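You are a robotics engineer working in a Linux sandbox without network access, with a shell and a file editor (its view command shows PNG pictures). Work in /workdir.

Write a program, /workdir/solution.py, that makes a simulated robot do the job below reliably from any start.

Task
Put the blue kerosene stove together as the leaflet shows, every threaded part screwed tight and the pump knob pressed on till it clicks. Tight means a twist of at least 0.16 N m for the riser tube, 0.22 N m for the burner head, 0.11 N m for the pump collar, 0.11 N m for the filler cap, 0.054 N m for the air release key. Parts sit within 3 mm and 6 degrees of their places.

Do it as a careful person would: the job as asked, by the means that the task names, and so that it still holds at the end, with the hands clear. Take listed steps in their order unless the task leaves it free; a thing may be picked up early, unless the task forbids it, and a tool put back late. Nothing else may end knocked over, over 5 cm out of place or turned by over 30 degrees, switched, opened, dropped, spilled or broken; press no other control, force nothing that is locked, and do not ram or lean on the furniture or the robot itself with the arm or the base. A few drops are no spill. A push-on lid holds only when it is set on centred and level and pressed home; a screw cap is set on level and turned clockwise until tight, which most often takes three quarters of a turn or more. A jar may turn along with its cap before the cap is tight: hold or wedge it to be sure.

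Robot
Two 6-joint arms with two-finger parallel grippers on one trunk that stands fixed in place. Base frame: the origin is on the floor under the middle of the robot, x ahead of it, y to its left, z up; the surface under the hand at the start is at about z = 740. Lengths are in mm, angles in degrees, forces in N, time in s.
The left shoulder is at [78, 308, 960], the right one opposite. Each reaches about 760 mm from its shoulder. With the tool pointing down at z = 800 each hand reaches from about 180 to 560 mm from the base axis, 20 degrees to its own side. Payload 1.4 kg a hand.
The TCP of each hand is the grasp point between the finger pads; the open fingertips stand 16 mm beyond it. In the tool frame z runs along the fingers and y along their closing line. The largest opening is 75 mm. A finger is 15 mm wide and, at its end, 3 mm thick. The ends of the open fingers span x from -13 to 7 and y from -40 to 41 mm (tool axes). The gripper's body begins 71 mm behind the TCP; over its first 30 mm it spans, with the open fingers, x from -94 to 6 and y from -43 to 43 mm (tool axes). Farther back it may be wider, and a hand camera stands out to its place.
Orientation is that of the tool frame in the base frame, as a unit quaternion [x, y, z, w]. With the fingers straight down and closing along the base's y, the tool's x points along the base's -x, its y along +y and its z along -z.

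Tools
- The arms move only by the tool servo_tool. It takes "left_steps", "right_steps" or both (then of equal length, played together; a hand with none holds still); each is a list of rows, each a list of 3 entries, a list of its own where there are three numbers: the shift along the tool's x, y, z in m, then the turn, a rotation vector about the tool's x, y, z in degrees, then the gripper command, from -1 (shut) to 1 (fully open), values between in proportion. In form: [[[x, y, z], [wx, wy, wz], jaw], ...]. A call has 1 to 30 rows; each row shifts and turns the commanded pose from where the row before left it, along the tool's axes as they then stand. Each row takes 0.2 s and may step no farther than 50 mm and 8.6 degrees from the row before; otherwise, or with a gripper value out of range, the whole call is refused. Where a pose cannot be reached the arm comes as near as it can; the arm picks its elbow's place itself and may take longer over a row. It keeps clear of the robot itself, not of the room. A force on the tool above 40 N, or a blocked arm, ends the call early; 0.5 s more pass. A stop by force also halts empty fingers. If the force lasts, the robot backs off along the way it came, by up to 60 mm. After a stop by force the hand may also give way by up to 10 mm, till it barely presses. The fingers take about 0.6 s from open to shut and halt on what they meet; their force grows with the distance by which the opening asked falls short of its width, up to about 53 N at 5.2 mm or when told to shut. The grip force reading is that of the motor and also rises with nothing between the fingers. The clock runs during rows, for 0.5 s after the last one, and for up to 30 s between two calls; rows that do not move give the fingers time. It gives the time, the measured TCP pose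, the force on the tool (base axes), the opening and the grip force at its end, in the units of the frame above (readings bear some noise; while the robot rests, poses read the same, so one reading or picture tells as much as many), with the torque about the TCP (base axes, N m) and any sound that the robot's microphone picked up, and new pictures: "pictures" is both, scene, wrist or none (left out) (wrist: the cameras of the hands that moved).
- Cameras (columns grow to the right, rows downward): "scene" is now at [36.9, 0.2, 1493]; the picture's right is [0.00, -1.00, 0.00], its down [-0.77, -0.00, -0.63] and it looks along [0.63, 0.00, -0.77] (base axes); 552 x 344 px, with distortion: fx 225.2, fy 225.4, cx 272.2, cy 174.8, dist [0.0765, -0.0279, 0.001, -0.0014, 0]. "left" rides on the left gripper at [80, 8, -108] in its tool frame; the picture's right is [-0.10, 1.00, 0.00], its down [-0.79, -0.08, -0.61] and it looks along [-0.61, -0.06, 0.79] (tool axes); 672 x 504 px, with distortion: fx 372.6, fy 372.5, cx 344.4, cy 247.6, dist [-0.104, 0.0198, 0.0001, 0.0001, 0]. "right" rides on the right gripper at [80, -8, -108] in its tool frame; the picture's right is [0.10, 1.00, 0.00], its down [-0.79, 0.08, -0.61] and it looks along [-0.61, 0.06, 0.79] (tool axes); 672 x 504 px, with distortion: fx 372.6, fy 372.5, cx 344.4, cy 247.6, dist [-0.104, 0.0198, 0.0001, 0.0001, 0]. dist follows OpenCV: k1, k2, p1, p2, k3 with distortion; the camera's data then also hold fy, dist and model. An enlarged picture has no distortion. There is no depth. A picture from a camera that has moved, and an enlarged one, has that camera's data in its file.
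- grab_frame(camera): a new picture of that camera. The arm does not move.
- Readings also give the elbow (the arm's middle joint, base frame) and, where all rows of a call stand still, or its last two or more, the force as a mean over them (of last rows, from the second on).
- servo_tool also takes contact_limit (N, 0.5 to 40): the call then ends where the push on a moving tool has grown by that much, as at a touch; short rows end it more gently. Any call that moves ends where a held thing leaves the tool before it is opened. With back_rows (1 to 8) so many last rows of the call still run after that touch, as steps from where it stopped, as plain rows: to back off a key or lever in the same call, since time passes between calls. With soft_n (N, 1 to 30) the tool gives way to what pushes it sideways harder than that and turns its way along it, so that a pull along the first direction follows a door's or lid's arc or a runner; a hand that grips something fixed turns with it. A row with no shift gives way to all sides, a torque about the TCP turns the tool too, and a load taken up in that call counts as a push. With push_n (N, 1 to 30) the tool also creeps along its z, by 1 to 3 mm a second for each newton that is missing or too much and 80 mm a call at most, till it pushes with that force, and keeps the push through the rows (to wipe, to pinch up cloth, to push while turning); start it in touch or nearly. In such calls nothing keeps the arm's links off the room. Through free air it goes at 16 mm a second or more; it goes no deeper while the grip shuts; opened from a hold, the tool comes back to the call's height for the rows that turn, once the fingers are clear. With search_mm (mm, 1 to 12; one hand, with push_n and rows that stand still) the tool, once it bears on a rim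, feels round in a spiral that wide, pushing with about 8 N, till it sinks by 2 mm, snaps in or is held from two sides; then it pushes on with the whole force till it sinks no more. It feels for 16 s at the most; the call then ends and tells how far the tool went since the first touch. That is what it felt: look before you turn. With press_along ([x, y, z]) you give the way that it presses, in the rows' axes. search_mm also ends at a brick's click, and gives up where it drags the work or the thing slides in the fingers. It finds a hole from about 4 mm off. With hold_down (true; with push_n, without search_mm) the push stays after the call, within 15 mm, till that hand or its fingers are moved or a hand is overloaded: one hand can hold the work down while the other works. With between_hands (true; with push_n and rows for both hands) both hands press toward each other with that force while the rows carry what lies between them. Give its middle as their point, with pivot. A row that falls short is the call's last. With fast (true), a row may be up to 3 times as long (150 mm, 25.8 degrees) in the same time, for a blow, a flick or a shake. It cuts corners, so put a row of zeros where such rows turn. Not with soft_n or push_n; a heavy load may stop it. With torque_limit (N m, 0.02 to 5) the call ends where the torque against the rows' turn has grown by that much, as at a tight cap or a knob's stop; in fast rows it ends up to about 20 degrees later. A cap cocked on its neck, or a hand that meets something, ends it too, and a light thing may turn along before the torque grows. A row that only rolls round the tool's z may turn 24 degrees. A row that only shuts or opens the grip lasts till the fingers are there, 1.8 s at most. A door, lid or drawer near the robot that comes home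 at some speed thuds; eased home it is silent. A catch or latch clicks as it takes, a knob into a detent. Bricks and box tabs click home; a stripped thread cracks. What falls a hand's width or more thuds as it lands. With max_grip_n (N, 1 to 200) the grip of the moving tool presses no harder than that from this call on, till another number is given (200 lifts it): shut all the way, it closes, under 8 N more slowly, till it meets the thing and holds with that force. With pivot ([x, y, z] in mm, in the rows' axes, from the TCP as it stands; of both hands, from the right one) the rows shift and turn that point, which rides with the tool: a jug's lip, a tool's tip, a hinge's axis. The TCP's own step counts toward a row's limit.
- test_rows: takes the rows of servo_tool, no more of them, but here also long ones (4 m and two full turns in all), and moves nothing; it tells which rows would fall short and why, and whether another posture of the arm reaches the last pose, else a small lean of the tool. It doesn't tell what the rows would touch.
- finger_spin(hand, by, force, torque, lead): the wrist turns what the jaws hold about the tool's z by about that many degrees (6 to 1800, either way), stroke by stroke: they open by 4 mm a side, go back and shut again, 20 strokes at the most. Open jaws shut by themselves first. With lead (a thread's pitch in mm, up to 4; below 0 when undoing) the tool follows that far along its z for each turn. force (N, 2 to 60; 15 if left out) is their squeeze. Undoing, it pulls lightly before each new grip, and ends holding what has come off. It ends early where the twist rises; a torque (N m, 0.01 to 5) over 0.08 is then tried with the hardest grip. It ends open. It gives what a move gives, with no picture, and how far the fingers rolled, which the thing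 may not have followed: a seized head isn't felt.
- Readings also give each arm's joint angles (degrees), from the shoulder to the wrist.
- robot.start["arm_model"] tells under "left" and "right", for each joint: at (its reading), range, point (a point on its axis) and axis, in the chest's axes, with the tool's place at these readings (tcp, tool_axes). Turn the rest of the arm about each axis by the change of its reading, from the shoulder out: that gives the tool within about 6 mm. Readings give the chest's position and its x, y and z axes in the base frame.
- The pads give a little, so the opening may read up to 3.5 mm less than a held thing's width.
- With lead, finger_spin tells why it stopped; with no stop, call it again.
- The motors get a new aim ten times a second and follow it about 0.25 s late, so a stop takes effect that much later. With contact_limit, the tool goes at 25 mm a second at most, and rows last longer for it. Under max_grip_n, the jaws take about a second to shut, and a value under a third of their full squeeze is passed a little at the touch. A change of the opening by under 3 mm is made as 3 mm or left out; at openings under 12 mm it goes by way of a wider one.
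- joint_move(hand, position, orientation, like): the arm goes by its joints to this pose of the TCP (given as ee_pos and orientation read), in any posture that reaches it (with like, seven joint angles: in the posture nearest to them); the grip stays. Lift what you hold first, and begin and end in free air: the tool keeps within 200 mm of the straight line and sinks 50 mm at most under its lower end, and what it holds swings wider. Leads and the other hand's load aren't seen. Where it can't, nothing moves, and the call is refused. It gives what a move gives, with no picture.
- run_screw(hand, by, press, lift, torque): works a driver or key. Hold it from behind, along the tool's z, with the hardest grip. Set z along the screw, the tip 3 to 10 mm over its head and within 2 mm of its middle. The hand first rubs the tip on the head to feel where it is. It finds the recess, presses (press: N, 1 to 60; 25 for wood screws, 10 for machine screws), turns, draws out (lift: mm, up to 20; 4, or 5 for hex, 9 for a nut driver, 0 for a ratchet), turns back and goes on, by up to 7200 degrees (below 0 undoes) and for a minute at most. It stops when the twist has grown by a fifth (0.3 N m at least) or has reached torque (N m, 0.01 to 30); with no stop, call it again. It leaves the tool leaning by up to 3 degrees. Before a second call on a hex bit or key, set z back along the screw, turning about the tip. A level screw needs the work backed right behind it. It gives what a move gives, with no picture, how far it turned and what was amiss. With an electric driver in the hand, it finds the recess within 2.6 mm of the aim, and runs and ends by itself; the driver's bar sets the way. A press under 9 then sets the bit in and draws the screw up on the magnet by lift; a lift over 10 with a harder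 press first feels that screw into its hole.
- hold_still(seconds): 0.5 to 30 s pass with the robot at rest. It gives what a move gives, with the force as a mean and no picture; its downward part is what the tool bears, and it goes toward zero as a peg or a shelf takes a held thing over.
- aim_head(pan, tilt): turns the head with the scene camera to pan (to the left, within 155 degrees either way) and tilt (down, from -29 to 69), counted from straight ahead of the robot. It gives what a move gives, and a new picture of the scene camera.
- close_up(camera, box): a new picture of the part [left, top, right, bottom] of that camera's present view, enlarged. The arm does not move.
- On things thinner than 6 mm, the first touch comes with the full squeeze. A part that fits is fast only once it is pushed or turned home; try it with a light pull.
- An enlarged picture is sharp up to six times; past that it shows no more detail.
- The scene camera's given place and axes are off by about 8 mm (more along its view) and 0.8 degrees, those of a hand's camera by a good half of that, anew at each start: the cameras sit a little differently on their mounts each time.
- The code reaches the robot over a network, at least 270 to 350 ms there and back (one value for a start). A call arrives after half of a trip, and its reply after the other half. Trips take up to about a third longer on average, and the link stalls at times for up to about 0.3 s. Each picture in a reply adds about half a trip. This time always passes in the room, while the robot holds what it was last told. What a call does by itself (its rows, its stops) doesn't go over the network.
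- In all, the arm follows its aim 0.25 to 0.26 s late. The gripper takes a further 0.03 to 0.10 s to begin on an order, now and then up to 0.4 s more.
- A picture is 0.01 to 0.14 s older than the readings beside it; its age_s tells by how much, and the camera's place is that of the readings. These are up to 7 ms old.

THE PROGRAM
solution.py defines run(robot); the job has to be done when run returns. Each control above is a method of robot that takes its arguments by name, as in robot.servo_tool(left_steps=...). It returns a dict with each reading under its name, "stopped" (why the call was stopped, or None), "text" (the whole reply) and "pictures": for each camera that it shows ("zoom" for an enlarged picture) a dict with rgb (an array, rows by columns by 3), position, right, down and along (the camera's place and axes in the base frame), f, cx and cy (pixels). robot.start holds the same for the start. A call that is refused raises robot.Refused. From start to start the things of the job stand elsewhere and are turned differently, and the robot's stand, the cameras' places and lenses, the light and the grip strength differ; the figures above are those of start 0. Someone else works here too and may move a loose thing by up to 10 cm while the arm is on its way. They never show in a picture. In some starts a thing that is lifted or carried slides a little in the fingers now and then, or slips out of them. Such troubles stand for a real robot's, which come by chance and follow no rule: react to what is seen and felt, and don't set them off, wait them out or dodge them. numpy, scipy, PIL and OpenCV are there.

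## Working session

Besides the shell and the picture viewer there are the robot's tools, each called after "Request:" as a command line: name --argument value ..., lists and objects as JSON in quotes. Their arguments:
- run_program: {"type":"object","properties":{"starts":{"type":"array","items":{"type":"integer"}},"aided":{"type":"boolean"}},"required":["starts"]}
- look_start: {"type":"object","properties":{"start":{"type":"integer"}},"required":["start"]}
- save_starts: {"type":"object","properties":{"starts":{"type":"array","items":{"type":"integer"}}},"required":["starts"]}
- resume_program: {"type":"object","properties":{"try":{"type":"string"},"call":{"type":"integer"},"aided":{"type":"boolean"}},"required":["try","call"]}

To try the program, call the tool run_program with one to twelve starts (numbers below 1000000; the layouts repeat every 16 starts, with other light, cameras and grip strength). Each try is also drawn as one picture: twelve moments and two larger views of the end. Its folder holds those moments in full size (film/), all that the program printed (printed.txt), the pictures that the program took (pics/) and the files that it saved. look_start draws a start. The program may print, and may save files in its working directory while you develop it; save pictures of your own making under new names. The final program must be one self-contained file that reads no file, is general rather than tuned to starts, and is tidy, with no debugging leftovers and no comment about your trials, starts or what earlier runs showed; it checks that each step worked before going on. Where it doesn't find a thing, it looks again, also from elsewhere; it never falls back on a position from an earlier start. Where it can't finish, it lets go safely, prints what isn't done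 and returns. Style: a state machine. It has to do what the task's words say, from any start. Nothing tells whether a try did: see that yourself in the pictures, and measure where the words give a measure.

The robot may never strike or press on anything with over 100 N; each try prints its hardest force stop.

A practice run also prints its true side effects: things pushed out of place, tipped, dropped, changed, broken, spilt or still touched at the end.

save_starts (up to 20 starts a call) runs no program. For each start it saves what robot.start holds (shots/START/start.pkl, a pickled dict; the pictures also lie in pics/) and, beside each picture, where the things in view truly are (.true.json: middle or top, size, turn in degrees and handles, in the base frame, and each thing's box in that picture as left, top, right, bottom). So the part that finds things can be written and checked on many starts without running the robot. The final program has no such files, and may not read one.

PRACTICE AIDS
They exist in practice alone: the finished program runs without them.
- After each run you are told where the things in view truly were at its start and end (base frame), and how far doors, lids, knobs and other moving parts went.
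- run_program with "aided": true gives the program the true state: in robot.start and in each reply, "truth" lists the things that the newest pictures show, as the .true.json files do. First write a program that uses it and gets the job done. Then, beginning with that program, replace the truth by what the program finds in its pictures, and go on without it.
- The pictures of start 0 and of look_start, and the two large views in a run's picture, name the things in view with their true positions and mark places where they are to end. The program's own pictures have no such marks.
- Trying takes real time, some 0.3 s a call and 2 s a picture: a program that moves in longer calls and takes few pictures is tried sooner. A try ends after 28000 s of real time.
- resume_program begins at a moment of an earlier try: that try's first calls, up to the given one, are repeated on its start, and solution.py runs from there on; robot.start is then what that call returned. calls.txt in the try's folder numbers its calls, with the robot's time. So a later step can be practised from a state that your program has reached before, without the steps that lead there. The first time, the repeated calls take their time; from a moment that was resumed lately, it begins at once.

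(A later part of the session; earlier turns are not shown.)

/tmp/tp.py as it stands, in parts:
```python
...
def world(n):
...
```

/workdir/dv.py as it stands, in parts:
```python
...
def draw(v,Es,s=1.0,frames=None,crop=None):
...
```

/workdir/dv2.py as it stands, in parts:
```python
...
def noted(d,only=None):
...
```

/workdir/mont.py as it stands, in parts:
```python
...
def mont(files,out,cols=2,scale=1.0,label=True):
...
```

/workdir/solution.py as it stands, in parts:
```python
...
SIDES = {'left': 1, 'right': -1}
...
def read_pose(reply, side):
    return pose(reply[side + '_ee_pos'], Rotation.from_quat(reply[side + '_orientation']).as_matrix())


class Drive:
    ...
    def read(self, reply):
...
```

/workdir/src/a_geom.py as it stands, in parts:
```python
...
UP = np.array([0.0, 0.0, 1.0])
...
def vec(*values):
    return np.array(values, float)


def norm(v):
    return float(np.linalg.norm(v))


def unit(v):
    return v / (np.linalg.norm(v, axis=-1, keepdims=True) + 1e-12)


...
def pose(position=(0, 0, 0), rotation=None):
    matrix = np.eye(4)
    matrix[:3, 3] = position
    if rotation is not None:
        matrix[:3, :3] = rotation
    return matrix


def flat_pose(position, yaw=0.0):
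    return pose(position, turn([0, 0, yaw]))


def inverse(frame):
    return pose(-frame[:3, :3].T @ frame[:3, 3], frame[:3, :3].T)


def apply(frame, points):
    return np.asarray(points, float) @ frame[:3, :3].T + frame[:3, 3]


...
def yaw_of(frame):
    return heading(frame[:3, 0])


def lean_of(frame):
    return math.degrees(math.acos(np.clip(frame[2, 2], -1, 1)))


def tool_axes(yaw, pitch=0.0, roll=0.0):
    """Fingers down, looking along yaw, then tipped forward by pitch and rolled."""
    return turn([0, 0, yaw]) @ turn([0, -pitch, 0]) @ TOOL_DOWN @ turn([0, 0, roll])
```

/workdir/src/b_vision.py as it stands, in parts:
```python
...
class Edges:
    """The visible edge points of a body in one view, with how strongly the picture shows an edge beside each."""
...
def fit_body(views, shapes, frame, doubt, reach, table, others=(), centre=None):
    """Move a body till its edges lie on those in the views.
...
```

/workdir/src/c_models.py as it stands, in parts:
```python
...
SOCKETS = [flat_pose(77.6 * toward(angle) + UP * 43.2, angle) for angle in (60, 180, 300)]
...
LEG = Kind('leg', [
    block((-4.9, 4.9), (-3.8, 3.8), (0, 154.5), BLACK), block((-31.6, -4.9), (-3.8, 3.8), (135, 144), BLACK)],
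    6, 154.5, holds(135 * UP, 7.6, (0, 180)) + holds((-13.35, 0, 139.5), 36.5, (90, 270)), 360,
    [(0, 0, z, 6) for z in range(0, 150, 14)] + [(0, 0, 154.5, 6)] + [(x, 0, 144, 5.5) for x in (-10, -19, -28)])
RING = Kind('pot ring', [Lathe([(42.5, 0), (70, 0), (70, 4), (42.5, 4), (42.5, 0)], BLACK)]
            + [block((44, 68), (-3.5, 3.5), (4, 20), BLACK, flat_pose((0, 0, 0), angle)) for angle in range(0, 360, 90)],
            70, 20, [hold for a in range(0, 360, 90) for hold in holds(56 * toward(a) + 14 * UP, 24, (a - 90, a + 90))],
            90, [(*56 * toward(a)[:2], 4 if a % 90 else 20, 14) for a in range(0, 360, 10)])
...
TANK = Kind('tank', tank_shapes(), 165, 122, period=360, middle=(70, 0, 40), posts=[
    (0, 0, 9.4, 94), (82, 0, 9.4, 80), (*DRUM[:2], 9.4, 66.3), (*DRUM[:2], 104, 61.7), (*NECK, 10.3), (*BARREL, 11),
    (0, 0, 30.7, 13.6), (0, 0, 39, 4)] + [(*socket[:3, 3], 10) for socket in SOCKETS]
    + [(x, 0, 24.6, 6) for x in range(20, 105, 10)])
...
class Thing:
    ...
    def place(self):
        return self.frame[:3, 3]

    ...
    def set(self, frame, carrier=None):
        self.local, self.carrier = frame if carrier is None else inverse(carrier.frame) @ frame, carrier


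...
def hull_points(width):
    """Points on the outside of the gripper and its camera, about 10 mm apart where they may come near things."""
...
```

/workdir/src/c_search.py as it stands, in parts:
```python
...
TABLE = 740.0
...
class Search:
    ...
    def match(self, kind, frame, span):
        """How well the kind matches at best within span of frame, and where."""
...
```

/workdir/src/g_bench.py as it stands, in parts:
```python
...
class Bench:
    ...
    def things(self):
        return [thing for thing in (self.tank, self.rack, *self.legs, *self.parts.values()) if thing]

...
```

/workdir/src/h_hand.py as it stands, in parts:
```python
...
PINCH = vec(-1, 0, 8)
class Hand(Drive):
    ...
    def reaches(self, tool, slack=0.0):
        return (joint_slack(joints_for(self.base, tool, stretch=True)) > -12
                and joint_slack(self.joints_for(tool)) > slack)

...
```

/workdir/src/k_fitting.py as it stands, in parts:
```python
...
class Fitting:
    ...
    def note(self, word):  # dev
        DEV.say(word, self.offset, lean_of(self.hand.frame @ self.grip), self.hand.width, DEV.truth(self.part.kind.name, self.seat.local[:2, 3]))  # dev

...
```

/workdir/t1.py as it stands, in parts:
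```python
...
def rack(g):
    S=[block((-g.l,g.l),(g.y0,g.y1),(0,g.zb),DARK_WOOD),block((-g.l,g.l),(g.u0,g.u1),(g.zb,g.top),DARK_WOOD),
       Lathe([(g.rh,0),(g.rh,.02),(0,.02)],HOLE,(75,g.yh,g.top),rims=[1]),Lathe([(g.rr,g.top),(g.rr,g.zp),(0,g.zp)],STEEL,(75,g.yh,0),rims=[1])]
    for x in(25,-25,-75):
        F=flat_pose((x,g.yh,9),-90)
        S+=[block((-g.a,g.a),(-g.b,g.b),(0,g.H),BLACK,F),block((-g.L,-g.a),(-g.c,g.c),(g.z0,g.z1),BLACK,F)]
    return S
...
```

```bash
cd /workdir; cat > /tmp/gg.py <<'E'
import sys; sys.path[:0]=['/workdir','/workdir/src']
from i_plans import *
import pickle,glob
from scipy.spatial.distance import cdist
def load(d):
    out=[]
    with open(d+'/log.pkl','rb') as f:
        while True:
            try: out.append(pickle.load(f))
            except EOFError: return out
for d in sorted(glob.glob('/workdir/runs/017_*')):
    ok=[];bad=[]
    for name,k,r in load(d):
        if 'left_ee_pos' not in r: continue
        P=[apply(read_pose(r,s),hull_points(round(r[s+'_grip_width']))) for s in SIDES]
        g=cdist(*P).min()
        (bad if 'meet the other' in r['text'] else ok).append(round(g))
    print(d[-3:],'ok',sorted(ok)[:6],'bad',sorted(set(bad)))
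E
python3 /tmp/gg.py
cat > /tmp/tp3.py <<'E'
exec(open('/tmp/tp.py').read().split("if __name__")[0])
from scipy.spatial.distance import cdist
for n in range(16):
    b,L,Rr=world(n); T=b.tank.frame; s=''
    for si in (2,0,1):
      for yaw in (180,90,0,270):
        ok=[p for p in (0,15,25,35,45,55) if all(L.reaches(T@SOCKETS[si]@flat_pose(-12*UP,yaw)@pose(rotation=tool_axes(0,p))@pose(-PINCH)@pose(-d*UP),2) for d in (0,45))]
        if ok: s+=f' s{si}/{yaw}:{ok[0]}-{ok[-1]}'
    print(n,b.tank.place[:2].round(),round(yaw_of(T)),'rack',b.rack.place[:2].round(),round(yaw_of(b.rack.frame)),s)
E
python3 /tmp/tp3.py
```

```text
208 ok [60, 62, 62, 64, 66, 67] bad []
210 ok [50, 52, 57, 58, 60, 60] bad []
211 ok [41, 45, 47, 53, 53, 53] bad [45]
212 ok [33, 50, 50, 56, 57, 57] bad []
213 ok [38, 38, 41, 41, 45, 48] bad [36, 50, 54]
215 ok [16, 18, 27, 31, 32, 35] bad [18, 27, 34]
216 ok [43, 43, 48, 48, 48, 48] bad [43]
217 ok [46, 56, 57, 63, 63, 64] bad []
218 ok [20, 20, 22, 27, 27, 36] bad [20, 36, 37, 38, 39, 40, 41, 47]
220 ok [52, 54, 56, 62, 62, 63] bad []
221 ok [24, 27, 27, 28, 28, 29] bad [24, 26, 27, 28, 29, 30, 31, 32, 46]
223 ok [14, 30, 31, 35, 38, 39] bad [30, 38, 41, 42]
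0 [526. 105.] -97 rack [400. 331.] -80  s2/180:0-55 s2/90:0-55 s0/0:25-55 s1/180:0-55 s1/0:0-25 s1/270:15-55
1 [625. 114.] -81 rack [412. 297.] -90  s2/180:25-55 s2/90:25-55 s0/0:45-55 s1/180:45-55 s1/270:25-55
2 [582. 126.] -84 rack [451. 355.] -103  s2/180:15-55 s2/90:15-55 s0/0:35-55 s1/180:15-55 s1/0:0-0 s1/270:15-55
3 [542. 105.] -92 rack [469. 339.] -116  s2/180:0-55 s2/90:0-55 s0/0:35-55 s1/180:0-55 s1/0:0-15 s1/270:15-55
4 [519.  58.] -96 rack [425. 300.] -103  s2/180:0-55 s2/90:0-55 s0/0:35-55 s1/180:0-55 s1/0:0-15 s1/270:15-55
5 [550.  66.] -99 rack [481. 298.] -90  s2/180:0-55 s2/90:15-55 s0/0:35-55 s1/180:15-35 s1/0:0-0 s1/270:15-55
6 [576. 157.] -97 rack [342. 284.] -73  s2/180:0-55 s2/90:0-55 s0/0:35-55 s1/270:15-55
7 [652. 107.] -89 rack [403. 276.] -101  s2/180:35-55 s2/90:25-55 s0/0:55-55 s1/270:35-55
8 [547. 106.] -85 rack [414. 353.] -105  s2/180:0-55 s2/90:15-55 s2/0:0-0 s0/0:35-55 s1/180:0-55 s1/0:0-15 s1/270:15-55
9 [515. 102.] -91 rack [437. 344.] -86  s2/180:0-55 s2/90:0-55 s0/0:25-55 s1/180:0-55 s1/0:0-25 s1/270:0-55
10 [641. 103.] -87 rack [392. 344.] -77  s2/180:35-55 s2/90:25-55 s0/0:55-55 s1/270:25-55
11 [645. 121.] -93 rack [397. 328.] -62  s2/180:25-55 s2/90:25-55 s0/0:55-55 s1/270:35-55
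12 [613. 122.] -93 rack [412. 347.] -70  s2/180:15-55 s2/90:15-55 s0/0:45-55 s1/270:25-55
13 [582. 103.] -95 rack [365. 334.] -102  s2/180:15-55 s2/90:15-55 s0/0:35-55 s1/270:15-55
14 [610. 115.] -91 rack [362. 287.] -86  s2/180:15-55 s2/90:15-55 s0/0:45-55 s1/270:25-55
15 [601.  13.] -85 rack [458. 258.] -89  s2/90:25-55 s0/0:55-55 s1/180:35-55 s1/270:25-55
```

```bash
cd /workdir; grep -h "left the tool\|heard\|TROUBLE\|LOST\|leant" runs/017_start*/dev.txt | sed 's/^[0-9]*s c[0-9]* p[0-9]* //' | cut -c1-110 | sort | uniq -c | sort -rn | head -20; echo; for s in 208 210 211 212 213 215 216 217 218 220 221 223; do grep -A6 " shut " runs/017_start$s/dev.txt | grep "in hand" | sed 's/^[0-9]*s c[0-9]* p[0-9]* in hand//' | awk -v s=$s '{printf "%s:%s,%s,%s,%s s%s  ", s,$1,$2,$3,$5,$7}'; echo; done; grep -h SITS runs/017_start216/dev.txt | cut -c1-120; ls runs/017_start216; cat runs/017_start216/printed.txt | tail -5
```

```text
      5 TROUBLE Trouble('no way in') 
      4 REPLY servo_tool {'right hand out of reach, approached as far as the arm can': 'row 3 (row 3: the arm would me
      3 TROUBLE IndexError('list index out of range') Traceback (most recent call last):
      3 REPLY servo_tool {'the left forearm leant on something, up to 6 N': ''}
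      2 TROUBLE Trouble('the filler cap is out of reach') 
      2 REPLY servo_tool {'the left forearm leant on something, up to 7 N': ''}
      2 REPLY servo_tool {'the left forearm leant on something, up to 4 N': ''}
      2 REPLY servo_tool {'stopped': 'stopped in row 20 (right hand): the held thing left the tool; the commanded pose
      1 REPLY servo_tool {'the left forearm leant on something, up to 9 N': ''}
      1 REPLY servo_tool {'the left forearm leant on something, up to 5 N': ''}
      1 REPLY servo_tool {'right hand out of reach, approached as far as the arm can': 'row 2 (row 2: the arm would me
      1 REPLY servo_tool {'right hand out of reach, approached as far as the arm can': 'row 1 (row 1: the arm would me
      1 REPLY servo_tool {'left hand out of reach, approached as far as the arm can': 'row 3 (row 3: the arm would mee
      1 REPLY servo_tool {'heard': 'thud, thud, thud'}
      1 REPLY servo_tool {'heard': 'thud'}
      1 REPLY joint_move {'the left forearm leant on something, up to 6 N': ''}
      1 REPLY joint_move {'the left forearm leant on something, up to 5 N': ''}

208:[-1.9,-.23,.80,.36 s.92  208:[-.37,-.47,-1.6,-.22 s.84  208:[.93,-.53,-2.8,-.11 s.98  
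210:[-3.5,-.78,1.3,-.98 s.96  210:[-.27,-2.1,-2.0,-.77 s.95  210:[-.12,.39,-3.3,-2.1 s.99  
211:[-.62,.57,-4.0,-.84 s.86  211:[.01,-.12,-.15,-.67 s.97  
212:[-.63,-.01,-.58,.17 s.93  212:[.29,.08,-1.5,-.21 s.82  212:[.69,-.09,-1.6,-.06 s.99  
213:[.41,.33,-3.9,-.67 s.89  213:[-1.2,.15,.19,-.81 s.96  

216:[-1.00,-1.0,-3.1,-.77 s.95  216:[-.13,-.63,-1.9,-.86 s.99  216:[6.8,1.4,-.54,2.0 s.98  
217:[.53,.09,-4.0,-.24 s.97  217:[-3.5,-.17,-2.0,-1.0 s.97  
218:[-1.3,.01,1.0,.35 s.95  218:[-1.7,-.15,-1.0,.17 s.80  218:[-1.7,-.16,-.96,.12 s.80  218:[1.2,.16,.68,.20 s.98  218:[-1.7,.03,-.45,-.58 s1.0  218:[1.3,-.10,1.3,1.3 s.97  
220:[-1.0,-.36,-.88,.42 s.92  220:[-1.2,-.29,.05,-.21 s.81  220:[-1.8,-.80,4.2,-2.0 s.63  220:[4.7,-.86,-.50,7.0 s.56  220:[2.9,-.22,-.16,-.16 s.83  220:[-1.9,.05,.74,1.3 s.99  


239s c104 p31 SITS leg [-.84 .84 -1.0 .65 -.10 -.68] .97 (T [31.2 54.7] 10.0 164.0 60.0 1)
620s c272 p53 SITS leg [-1.5 .26 5.1 -.05 -.54 .03] .98 (T [-63.7 .30] 10.0 164.0 -180.0 1)
calls.txt
dev.txt
film
film.png
log.pkl
p
pics
printed.txt
solution.py
```

```bash
cd /workdir; grep -h "measured" runs/017_start213/dev.txt | head -4 | cut -c1-110; cat fit_part.py | head -60; python3 -c "
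import cv2,glob,numpy as np
def L(d,n,box):
    im=cv2.imread(glob.glob(f'runs/017_start{d}/p/{n:03d}_*')[0]); x,y,w,h=box; c=im[y:y+h,x:x+w].astype(float); c=np.clip(c*min(3,130/np.median(c.mean(2)+10)),0,255).astype(np.uint8); return cv2.resize(c,(360,360),interpolation=cv2.INTER_CUBIC)
b=(246,162,180,180)
ims=[L(211,27,b),L(211,29,b),L(217,27,b),L(217,33,b)]
cv2.imwrite('v/a.png',np.hstack(ims))"
```

```text
265s c115 p35 measured [-5.3 4.8 87.4] .86 4.9 (T [160.7 23.4] 144.0 244.0 -120.0 0)
272s c120 p37 measured [-1.6 3.0 60.0] 1.7 4.9 (T [164.8 28.3] 113.0 214.0 -119.0 2)
389s c164 p39 measured [-1.6 3.1 68.3] 2.0 4.9 (T [164.8 28.3] 124.0 225.0 -121.0 3)
456s c196 p48 measured [-.61 1.1 68.6] 1.4 30.8 (T [164.8 28.3] 181.0 197.0 10.0 1)
from dv import *
from c_models import *
def part_views(run,name):
    out=[];last=None
    for n,k,r in load(run):
        if r.get('pictures'): last=list(r['pictures'].values())[0]
        if n=='note:part' and k['name']==name:
            v=View(rgb(last)); v.frame=k['frame']; v.others=[(gripper_shapes(k['width']),k['tool'])]; v.k=k; out.append(v)
    return out
def alledges(S,v,T,steps):
    eye=apply(inverse(T),v.eye)
    return np.concatenate([s.edges(eye,st)[0] for s,st in zip(S,steps)])
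def bundle(V,build,p,free,sched=((14,6),(10,4),(8,3),(6,2),(6,2),(6,1.5)),sd=(2,2,.7,.15,.15,20),table=740):
    "each view has v.T (pose of the part)"
    for v in V:
        if not hasattr(v,'T0'): v.T0=v.T.copy()
    for span,blur in sched:
        S=build(p); Sp=[build({**p,k:p[k]+1e-4}) for k in free]; n=len(free)
        A=np.zeros((n+6*len(V),)*2);y=np.zeros(len(A)); A[:n,:n]+=np.eye(n)*2; ss=sw=0
        for gi,v in enumerate(V):
            T=v.T; W=1/np.array(getattr(v,'sd',sd))**2*10; sl=slice(n+6*gi,n+6*gi+6); A[sl,sl]+=np.diag(W); y[sl]-=W*twist_between(v.T0,T)
            E=Edges(v,S,T,v.others,table,span,4)
            if not len(E.pixels): continue
            eye=apply(inverse(T),v.eye); steps=[max(4*norm(s.middle-eye)/v.focal[0],.3) for s in S]
            t,w=E.targets(np.zeros(len(E.pixels)),blur); w=w*np.where(E.outline,1,.5)
            N=len(alledges(S,v,T,steps)); Jm=np.zeros((len(t),len(A)))
            for i,s in enumerate(Sp):
                L=alledges(s,v,T,steps)
                if len(L)==N: Jm[:,i]=((v.project(apply(T,L[E.index]))-E.pixels)*E.normals).sum(1)/1e-4
            for i,e in enumerate(np.eye(6)): Jm[:,n+6*gi+i]=E.shift(nudged(T,e*.01))/.01
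            A+=Jm.T@(Jm*w[:,None]);y+=Jm.T@(w*t);ss+=(w*t*t).sum();sw+=w.sum()
        x=np.linalg.solve(A,y)
        for i,k in enumerate(free): p[k]+=x[i]
        for gi,v in enumerate(V): v.T=nudged(v.T,x[n+6*gi:n+6*gi+6])
    print('rms',round(math.sqrt(ss/sw),2),int(sw),', '.join(f'{k}={p[k]:.2f}' for k in p))
    for v in V: print('   ',v.T[:3,3],round(heading(v.T[:3,0]),1),round(lean_of(v.T),1))
    return p
def show(V,S,size=330,table=740):
    out=[]
    for v in V:
        im=draw(v,[Edges(v,S,v.T,v.others,table,6)],1.5,crop=15); f=size/max(im.shape[:2]); out.append(cv2.resize(im,None,fx=f,fy=f,interpolation=cv2.INTER_AREA))
    return out
def ns(p): return type('o',(),p)
def hexa(r,z): return [r/math.cos(math.pi/6)*toward(a)+UP*z for a in range(30,390,60)]
M={}
M['riser tube']=(dict(rf=13,zf=8,rn=9,zn=13,h=12.5,zh0=18,zh1=37,h2=10.8,zh2=40,rc=10,zc=45,rs=3.4,zs=56.5,rt=2.7,top=57),
  lambda g:[Lathe([(g.rf,0),(g.rf,g.zf),(g.rn,g.zn),(g.rn,g.zh0)],BRASS,rims=[0,1]),Loft(hexa(g.h,g.zh0),hexa(g.h,g.zh1),BRASS),Loft(hexa(g.h,g.zh1),hexa(g.h2,g.zh2),BRASS,False),Lathe([(g.rc,g.zh2),(g.rc,g.zc),(g.rs,g.zc),(g.rs,g.zs),(g.rt,g.top),(0,g.top)],BRASS,rims=[1,2,4])],['top'],-75)
M['priming cup']=(dict(rb=22,r=24.8,zb=3,top=13,ri=22.7,rh=4,zf=2),lambda g:[Lathe([(g.rh,0),(g.rb,0),(g.r,g.zb),(g.r,g.top),(g.ri,g.top),(g.ri,g.zf),(g.rh,g.zf),(g.rh,0)],BRASS,rims=[0,2,3,4,6])],['top','rb','zf'],0)
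M['burner head']=(dict(rf=12,rb=23,zb=22,r=25,zr=32,top=38,ri=21.5,zi=30,rp=5,zp=45,rt=3.8,H=46),lambda g:[Lathe([(g.rf,0),(g.rf,g.zb),(g.rb,g.zb),(g.rb,g.zr),(g.r,g.zr),(g.r,g.top),(g.ri,g.top),(g.ri,g.zi),(g.rp,g.zi),(g.rp,g.zp),(g.rt,g.H),(0,g.H)],BRASS,rims=[2,4,5,6,8,10])],['H','rf','zp'],0)
M['pump collar']=(dict(r=16,top=15,rt=15.3,zc=14.3,rh=3.3),lambda g:[Lathe([(g.r,0),(g.r,g.zc),(g.rt,g.top),(g.rh,g.top),(g.rh,5)],BRASS,rims=[0,2,3])],['top','zc'],0)
M['air release key']=(dict(r=7.5,zh=9,w=12,t=2.3,top=22,z0=9),lambda g:[Lathe([(g.r,0),(g.r,g.zh),(0,g.zh)],BRASS),block((-g.w,g.w),(-g.t,g.t),(g.z0,g.top),BRASS)],['top'],-83)
M['outer burner cap']=(dict(r=20.5,zc=26,rt=19,top=28),lambda g:[Lathe([(g.r,0),(g.r,g.zc),(g.rt,g.top),(0,g.top)],BLACK,rims=[0,1,2])],['top'],0)
M['inner burner cap']=(dict(r=11,zc=16.5,rt=9.5,top=18),lambda g:[Lathe([(g.r,0),(g.r,g.zc),(g.rt,g.top),(0,g.top)],STEEL,rims=[0,1,2])],['top'],0)
M['pump knob']=(dict(rb=9,r=13,zb=5,zc=20,rt=11.5,top=22),lambda g:[Lathe([(g.rb,0),(g.r,g.zb),(g.r,g.zc),(g.rt,g.top),(0,g.top)],RED,rims=[0,1,2,3])],['top'],0)
if __name__=='__main__':
    import sys
    I=[]
    for name in (M if len(sys.argv)<2 else [n for n in M if any(a in n for a in sys.argv[1:])]):
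        p,b,fixed,yaw=M[name]; build=lambda p:b(ns(p)); V=part_views(12,name)
        if name=='pump collar': V=V[:2]
```

View /workdir/v/a.png

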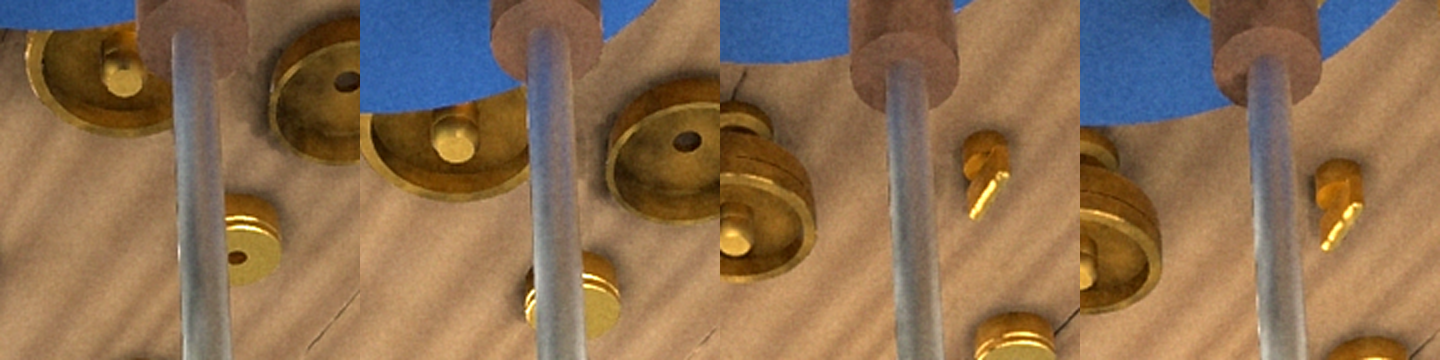

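```bash
cd /workdir; cat dv2.py | head -40; cat > bias.py <<'E'
"offline re-measure of every 'measured' line: python3 bias.py run kind"
import sys,re,glob; from dv2 import *
from l_job import *
def cases(run,name):
    for d in sorted(glob.glob(f'/workdir/runs/{run}_start*')):
        kind=None
        for l in open(d+'/dev.txt'):
            if '=====' in l: kind=l.split('===== ')[1].strip()
            m=re.match(r'\d+s c\d+ p(\d+) measured \[(.*?)\].*\(T \[(.*?)\] (\S+) (\S+) (\S+) (\d+)',l)
            if m and kind and name in kind: yield os.path.basename(d),int(m[1]),kind,vec(*map(float,m[2].split())),vec(*map(float,m[3].split()),float(m[4])),float(m[6]),int(m[7])
def prepare(d,n,kind):
    V=noted(d,[n-1,n]); w,v=V[n-1],V[n]; T=v.note['tool']
    part=min((t for t in v.things if t.kind.name==kind),key=lambda t:min(norm(apply(t.frame,h[:3,3])-T[:3,3]) for h,_ in t.kind.holds))
    tank=v.things[0]; oth=v.gripper+[(t.kind.shapes,t.frame) for t in v.things if t is not part and t is not tank]
    f=fit_body([w,v],TANK.shapes,tank.frame,[3,3,3,1,1,1],6,TABLE,oth+[(part.kind.shapes,part.frame)],apply(tank.frame,TANK.middle))
    return w,v,T,part,f,oth+[(TANK.shapes,f.frame)]
if __name__=='__main__':
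  ims=[]
  for d,n,kind,meas,tr,yaw,tilt in cases(sys.argv[1],sys.argv[2]):
    w,v,T,part,tf,oth=prepare(d,n,kind); ax=block_diag(T[:3,:3],T[:3,:3]); K=part.kind
    f=fit_body([w,v],K.shapes,part.frame,ax@np.diag(vec(2,.7,2,.6,2 if K.reach>45 else .7,1.5)**2)@ax.T,6,TABLE,oth,apply(T,PINCH))
    L=inverse(tf.frame)@f.frame; mid=apply(L,vec(-13.35*(K is LEG),0,K.height/2)); e=np.r_[(mid-tr)[:2],L[2,3]-K.radius*math.sin(math.radians(lean_of(L)))*0-tr[2]]
    s=unit((L[:3,3]-apply(inverse(tf.frame),w.eye))*(1,1,0))
    print(d[-3:],n,'z',tr[2],'along %.1f across %.1f z %.1f'%(e@s,e@np.cross(UP,s),e[2]),'lean %.1f/%d'%(lean_of(L),tilt),'sup %.2f tank %.2f'%(f.support,tf.support))
    if len(ims)<8:
        E=Edges(v,K.shapes,f.frame,oth,TABLE,4,9); v.rgb=np.clip(v.rgb*min(2.2,130/np.median(v.rgb.mean(2)+20)),0,255).astype(np.uint8)
        P=E.pixels[E.local[:,2]<40] if K.reach>45 and K is not RING else E.pixels
        c=(P.min(0)+P.max(0))/2; r=np.ptp(P,axis=0).max()/2+14; s=175/r; ims.append(cv2.getRectSubPix(draw(v,[E],s),(350,350),tuple(c*s)))
  mont(ims,'/workdir/v/a.png',4,1)
E
for k in riser cup head inner outer collar plunger; do echo $k; python3 bias.py 017 $k; done
```

```text
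from dv import *
from k_fitting import *
import pickle,glob
KINDS={k.name:k for k in list(globals().values()) if isinstance(k,Kind)}
def loadd(d):
    out=[]
    with open(glob.glob(f'/workdir/runs/{d}')[0]+'/log.pkl','rb') as f:
        while True:
            try: out.append(pickle.load(f))
            except EOFError: return out
def noted(d,only=None):
    "views with the notes that follow them, by picture number"
    out={}; last=None; state=None
    for n,k,r in loadd(d):
        if 'truth' in r: state=r
        for c,p in r.get('pictures',{}).items(): last=p
        if n=='note:view' and (only is None or last['n'] in only):
            v=View(rgb(last)); v.frame=k['frame']; v.note=k; v.state=state; v.n=last['n']
            v.gripper=[(gripper_shapes(k['width']),k['tool'])] if k.get('tool') is not None else []
            v.things=[Thing(KINDS[a],b) for a,b in k['things']]; out[last['n']]=v
    return out
def overlay(v,things=None,s=1.0,crop=None,grip=True):
    things=v.things if things is None else things
    Es=[Edges(v,t.kind.shapes,t.frame,v.gripper+[(o.kind.shapes,o.frame) for o in things if o is not t],TABLE,4) for t in things]
    if grip and v.gripper: Es.append(Edges(v,finger_shapes(v.note['width']),v.note['tool'],[(o.kind.shapes,o.frame) for o in things],TABLE,4))
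    return draw(v,Es,s,crop=crop)
riser
cup
head
inner
outer
collar
plungerTraceback (most recent call last):
  File "/workdir/bias.py", line 19, in <module>
    for d,n,kind,meas,tr,yaw,tilt in cases(sys.argv[1],sys.argv[2]):
                                     ~~~~~^^^^^^^^^^^^^^^^^^^^^^^^^
  File "/workdir/bias.py", line 10, in cases
    if m and kind and name in kind: yield os.path.basename(d),int(m[1]),kind,vec(*map(float,m[2].split())),vec(*map(float,m[3].split()),float(m[4])),float(m[6]),int(m[7])
                                          ^^
NameError: name 'os' is not defined. Did you forget to import 'os'?
Traceback (most recent call last):
  File "/workdir/bias.py", line 19, in <module>
    for d,n,kind,meas,tr,yaw,tilt in cases(sys.argv[1],sys.argv[2]):
                                     ~~~~~^^^^^^^^^^^^^^^^^^^^^^^^^
  File "/workdir/bias.py", line 10, in cases
    if m and kind and name in kind: yield os.path.basename(d),int(m[1]),kind,vec(*map(float,m[2].split())),vec(*map(float,m[3].split()),float(m[4])),float(m[6]),int(m[7])
                                          ^^
NameError: name 'os' is not defined. Did you forget to import 'os'?
Traceback (most recent call last):
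  File "/workdir/bias.py", line 19, in <module>
    for d,n,kind,meas,tr,yaw,tilt in cases(sys.argv[1],sys.argv[2]):
                                     ~~~~~^^^^^^^^^^^^^^^^^^^^^^^^^
  File "/workdir/bias.py", line 10, in cases
    if m and kind and name in kind: yield os.path.basename(d),int(m[1]),kind,vec(*map(float,m[2].split())),vec(*map(float,m[3].split()),float(m[4])),float(m[6]),int(m[7])
                                          ^^
NameError: name 'os' is not defined. Did you forget to import 'os'?
Traceback (most recent call last):
  File "/workdir/bias.py", line 19, in <module>
    for d,n,kind,meas,tr,yaw,tilt in cases(sys.argv[1],sys.argv[2]):
                                     ~~~~~^^^^^^^^^^^^^^^^^^^^^^^^^
  File "/workdir/bias.py", line 10, in cases
    if m and kind and name in kind: yield os.path.basename(d),int(m[1]),kind,vec(*map(float,m[2].split())),vec(*map(float,m[3].split()),float(m[4])),float(m[6]),int(m[7])
                                          ^^
NameError: name 'os' is not defined. Did you forget to import 'os'?
Traceback (most recent call last):
  File "/workdir/bias.py", line 19, in <module>
    for d,n,kind,meas,tr,yaw,tilt in cases(sys.argv[1],sys.argv[2]):
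                                     ~~~~~^^^^^^^^^^^^^^^^^^^^^^^^^
  File "/workdir/bias.py", line 10, in cases
    if m and kind and name in kind: yield os.path.basename(d),int(m[1]),kind,vec(*map(float,m[2].split())),vec(*map(float,m[3].split()),float(m[4])),float(m[6]),int(m[7])
                                          ^^
NameError: name 'os' is not defined. Did you forget to import 'os'?
Traceback (most recent call last):
  File "/workdir/bias.py", line 19, in <module>
    for d,n,kind,meas,tr,yaw,tilt in cases(sys.argv[1],sys.argv[2]):
                                     ~~~~~^^^^^^^^^^^^^^^^^^^^^^^^^
  File "/workdir/bias.py", line 10, in cases
    if m and kind and name in kind: yield os.path.basename(d),int(m[1]),kind,vec(*map(float,m[2].split())),vec(*map(float,m[3].split()),float(m[4])),float(m[6]),int(m[7])
                                          ^^
NameError: name 'os' is not defined. Did you forget to import 'os'?
Traceback (most recent call last):
  File "/workdir/bias.py", line 19, in <module>
    for d,n,kind,meas,tr,yaw,tilt in cases(sys.argv[1],sys.argv[2]):
                                     ~~~~~^^^^^^^^^^^^^^^^^^^^^^^^^
  File "/workdir/bias.py", line 10, in cases
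    if m and kind and name in kind: yield os.path.basename(d),int(m[1]),kind,vec(*map(float,m[2].split())),vec(*map(float,m[3].split()),float(m[4])),float(m[6]),int(m[7])
                                          ^^
NameError: name 'os' is not defined. Did you forget to import 'os'?
```

View /workdir/v/a.png

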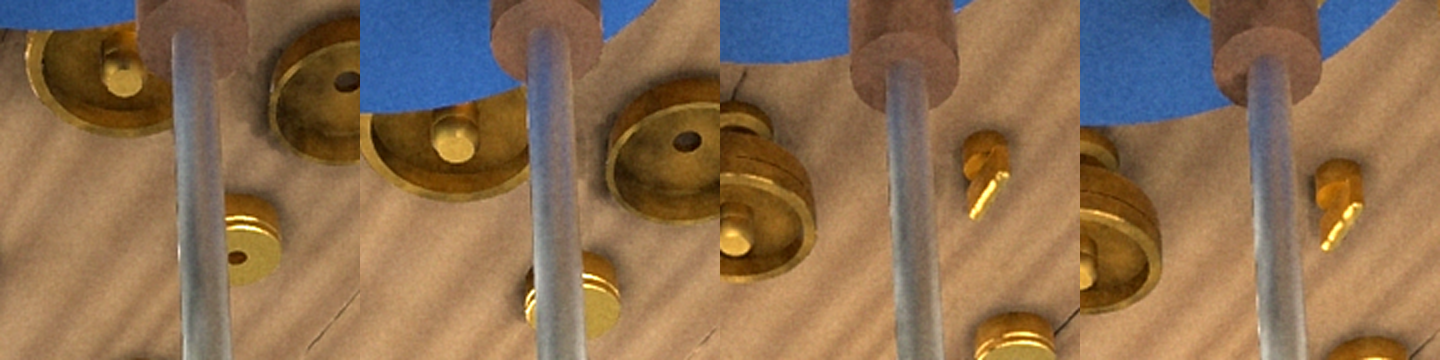

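```bash
cd /workdir; sed -i 's/^import sys,re,glob;/import sys,re,glob,os;/' bias.py; for k in riser cup head inner outer collar plunger; do echo $k; python3 bias.py 017 $k 2>&1 | tail -14 | sed 's/along/a/;s/across/c/' | paste - - ; cp v/a.png v/b_$k.png; done
```

```text
riser
208 26 z 49.0 a 1.6 c 0.6 z -0.3 lean 0.8/1 sup 0.92 tank 0.96	208 28 z 39.0 a 2.2 c -0.1 z -0.7 lean 0.2/0 sup 0.97 tank 0.97
208 30 z 35.0 a 1.1 c -0.5 z -0.4 lean 0.4/0 sup 0.96 tank 0.97	208 32 z 43.0 a 1.2 c -0.1 z -0.4 lean 2.1/2 sup 0.95 tank 0.97
208 34 z 39.0 a 1.3 c -0.4 z -0.5 lean 0.8/1 sup 0.93 tank 0.97	212 26 z 50.0 a 0.7 c 0.0 z 0.0 lean 0.5/0 sup 0.93 tank 0.96
212 28 z 35.0 a 0.3 c 0.3 z -0.2 lean 0.5/0 sup 0.99 tank 0.95	212 30 z 44.0 a 0.1 c -0.4 z 0.1 lean 2.5/3 sup 0.96 tank 0.95
218 34 z 47.0 a 1.3 c 0.2 z 0.0 lean 1.0/1 sup 0.94 tank 0.97	218 36 z 39.0 a 1.3 c 0.2 z -0.3 lean 0.6/0 sup 0.96 tank 0.96
218 38 z 35.0 a 1.2 c 0.6 z -0.1 lean 0.5/0 sup 0.98 tank 0.96	220 27 z 51.0 a 1.3 c 0.6 z -0.4 lean 0.9/1 sup 0.91 tank 0.95
220 29 z 39.0 a 1.2 c 0.3 z -1.0 lean 0.8/0 sup 0.95 tank 0.96	220 31 z 35.0 a 1.0 c 0.4 z -0.7 lean 0.7/0 sup 0.96 tank 0.95
cup
208 42 z 87.0 a 0.9 c -0.5 z -0.5 lean 0.5/1 sup 0.81 tank 0.95	208 44 z 80.0 a 0.8 c -0.0 z 0.4 lean 1.1/1 sup 0.83 tank 0.94
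208 46 z 92.0 a 0.9 c -0.2 z -0.5 lean 0.2/1 sup 0.83 tank 0.94	208 48 z 87.0 a 2.0 c 0.0 z -0.6 lean 0.4/1 sup 0.82 tank 0.93
212 35 z 107.0 a 1.6 c -0.4 z -0.8 lean 0.5/0 sup 0.82 tank 0.94	212 37 z 87.0 a 1.6 c -0.4 z -0.4 lean 0.4/0 sup 0.78 tank 0.94
212 39 z 80.0 a 2.0 c -0.0 z -0.7 lean 0.7/1 sup 0.79 tank 0.95	212 41 z 95.0 a 1.9 c -0.5 z -0.9 lean 0.8/0 sup 0.84 tank 0.95
212 43 z 86.0 a 1.8 c -1.0 z 0.5 lean 1.3/2 sup 0.81 tank 0.93	218 43 z 104.0 a 0.8 c 0.1 z -0.0 lean 0.7/0 sup 0.80 tank 0.98
218 45 z 87.0 a 0.7 c -0.7 z -0.2 lean 0.3/0 sup 0.80 tank 0.97	220 36 z 104.0 a 2.3 c -0.1 z -0.3 lean 0.3/0 sup 0.81 tank 0.94
220 38 z 87.0 a 2.6 c -0.7 z -0.9 lean 0.8/1 sup 0.78 tank 0.96	220 40 z 76.0 a 2.0 c -0.4 z -1.1 lean 0.5/0 sup 0.76 tank 0.97
head
208 53 z 102.0 a 0.8 c 0.1 z 1.3 lean 1.0/2 sup 0.98 tank 0.95	208 55 z 87.0 a 0.6 c -0.1 z -2.9 lean 3.6/1 sup 0.66 tank 0.96
208 57 z 86.0 a 0.6 c 0.1 z -1.7 lean 2.3/2 sup 0.66 tank 0.96	212 48 z 99.0 a 0.8 c -0.7 z 0.2 lean 1.1/1 sup 0.99 tank 0.94
212 50 z 83.0 a 0.5 c -0.2 z 0.2 lean 0.4/0 sup 1.00 tank 0.94	218 50 z 96.0 a 1.3 c 0.7 z 0.8 lean 1.1/1 sup 0.98 tank 0.95
218 52 z 83.0 a 2.1 c 0.9 z -5.2 lean 2.3/0 sup 0.68 tank 0.95	218 54 z 100.0 a 1.4 c 0.4 z -6.1 lean 2.6/3 sup 0.74 tank 0.95
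220 45 z 100.0 a 0.7 c -0.9 z -4.9 lean 3.1/1 sup 0.63 tank 0.94	220 47 z 83.0 a 0.2 c -1.1 z -5.0 lean 1.6/0 sup 0.60 tank 0.89
inner
218 59 z 140.0 a 0.5 c -0.8 z -0.5 lean 0.6/0 sup 1.00 tank 0.96	218 61 z 114.0 a 0.1 c -0.7 z 1.0 lean 0.5/1 sup 0.96 tank 0.97
220 52 z 139.0 a 2.0 c -0.4 z -0.6 lean 0.9/1 sup 0.83 tank 0.96	220 54 z 112.0 a 0.2 c -1.0 z 2.1 lean 0.4/2 sup 0.86 tank 0.95
outer
218 66 z 143.0 a 3.4 c -0.2 z -1.2 lean 2.4/1 sup 0.97 tank 0.99	220 59 z 155.0 a 4.7 c -0.7 z -1.9 lean 1.2/1 sup 1.00 tank 0.95
220 61 z 119.0 a 3.1 c -0.8 z -1.4 lean 2.1/1 sup 1.00 tank 0.97	220 63 z 114.0 a 1.1 c -0.7 z 0.4 lean 2.1/1 sup 0.85 tank 0.98
220 65 z 127.0 a 2.9 c -0.9 z -2.2 lean 1.7/1 sup 0.94 tank 0.98	
collar
211 38 z 174.0 a -0.1 c -1.6 z 0.4 lean 1.6/0 sup 0.96 tank 0.87	211 40 z 148.0 a 1.2 c -1.2 z 1.9 lean 1.0/2 sup 0.96 tank 0.87
211 42 z 122.0 a 1.9 c 0.0 z 0.7 lean 0.4/1 sup 0.96 tank 0.89	211 44 z 122.0 a 1.6 c -0.3 z 0.6 lean 0.2/0 sup 0.97 tank 0.89
211 46 z 122.0 a 1.4 c -0.5 z 0.5 lean 1.0/1 sup 0.95 tank 0.90	213 48 z 181.0 a -0.3 c -2.1 z -0.4 lean 1.5/1 sup 0.96 tank 0.89
213 50 z 149.0 a -0.1 c -1.2 z -0.4 lean 1.2/1 sup 0.94 tank 0.88	213 52 z 148.0 a -0.1 c -1.8 z -0.2 lean 0.9/1 sup 0.96 tank 0.87
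213 54 z 148.0 a 0.4 c -1.6 z 0.6 lean 3.6/2 sup 0.89 tank 0.86	217 42 z 181.0 a -0.8 c -2.0 z 1.1 lean 1.5/1 sup 0.97 tank 0.84
217 44 z 122.0 a 0.7 c -1.7 z 0.5 lean 0.5/1 sup 0.95 tank 0.89	217 46 z 122.0 a 1.2 c -1.0 z 0.2 lean 2.9/0 sup 0.86 tank 0.88
217 48 z 122.0 a 1.4 c -1.4 z 0.4 lean 3.2/1 sup 0.84 tank 0.89	
plunger
211 27 z 143.0 a -2.5 c 1.9 z 4.4 lean 1.3/1 sup 0.91 tank 0.98	211 29 z 122.0 a -4.4 c 2.2 z 5.4 lean 1.4/1 sup 0.89 tank 0.92
213 35 z 144.0 a -1.6 c 2.8 z 3.3 lean 1.2/0 sup 0.89 tank 0.95	213 37 z 113.0 a -2.8 c 2.5 z 5.3 lean 0.9/2 sup 0.90 tank 0.91
213 39 z 124.0 a -6.7 c 2.0 z 7.8 lean 1.3/3 sup 0.99 tank 0.92	217 27 z 143.0 a -2.2 c 3.0 z 2.8 lean 1.1/0 sup 0.99 tank 0.95
217 29 z 112.0 a -3.1 c 2.4 z 4.9 lean 0.7/2 sup 0.92 tank 0.90	217 31 z 129.0 a -4.3 c 3.1 z 5.0 lean 5.4/4 sup 0.97 tank 0.91
217 33 z 122.0 a -3.7 c 3.3 z 4.2 lean 2.2/0 sup 0.95 tank 0.90	
```

```bash
cd /workdir; python3 -c "
import cv2,numpy as np
L=lambda k:cv2.imread(f'v/b_{k}.png')
a=np.vstack([np.hstack([L('outer')[:350,:700],L('cup')[:350,:700]]),L('head')[:350,:1400],np.hstack([L('plunger')[:350,:1050],L('riser')[:350,350:700]])]); cv2.imwrite('v/a.png',a)"
```

```text
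(no output)
```

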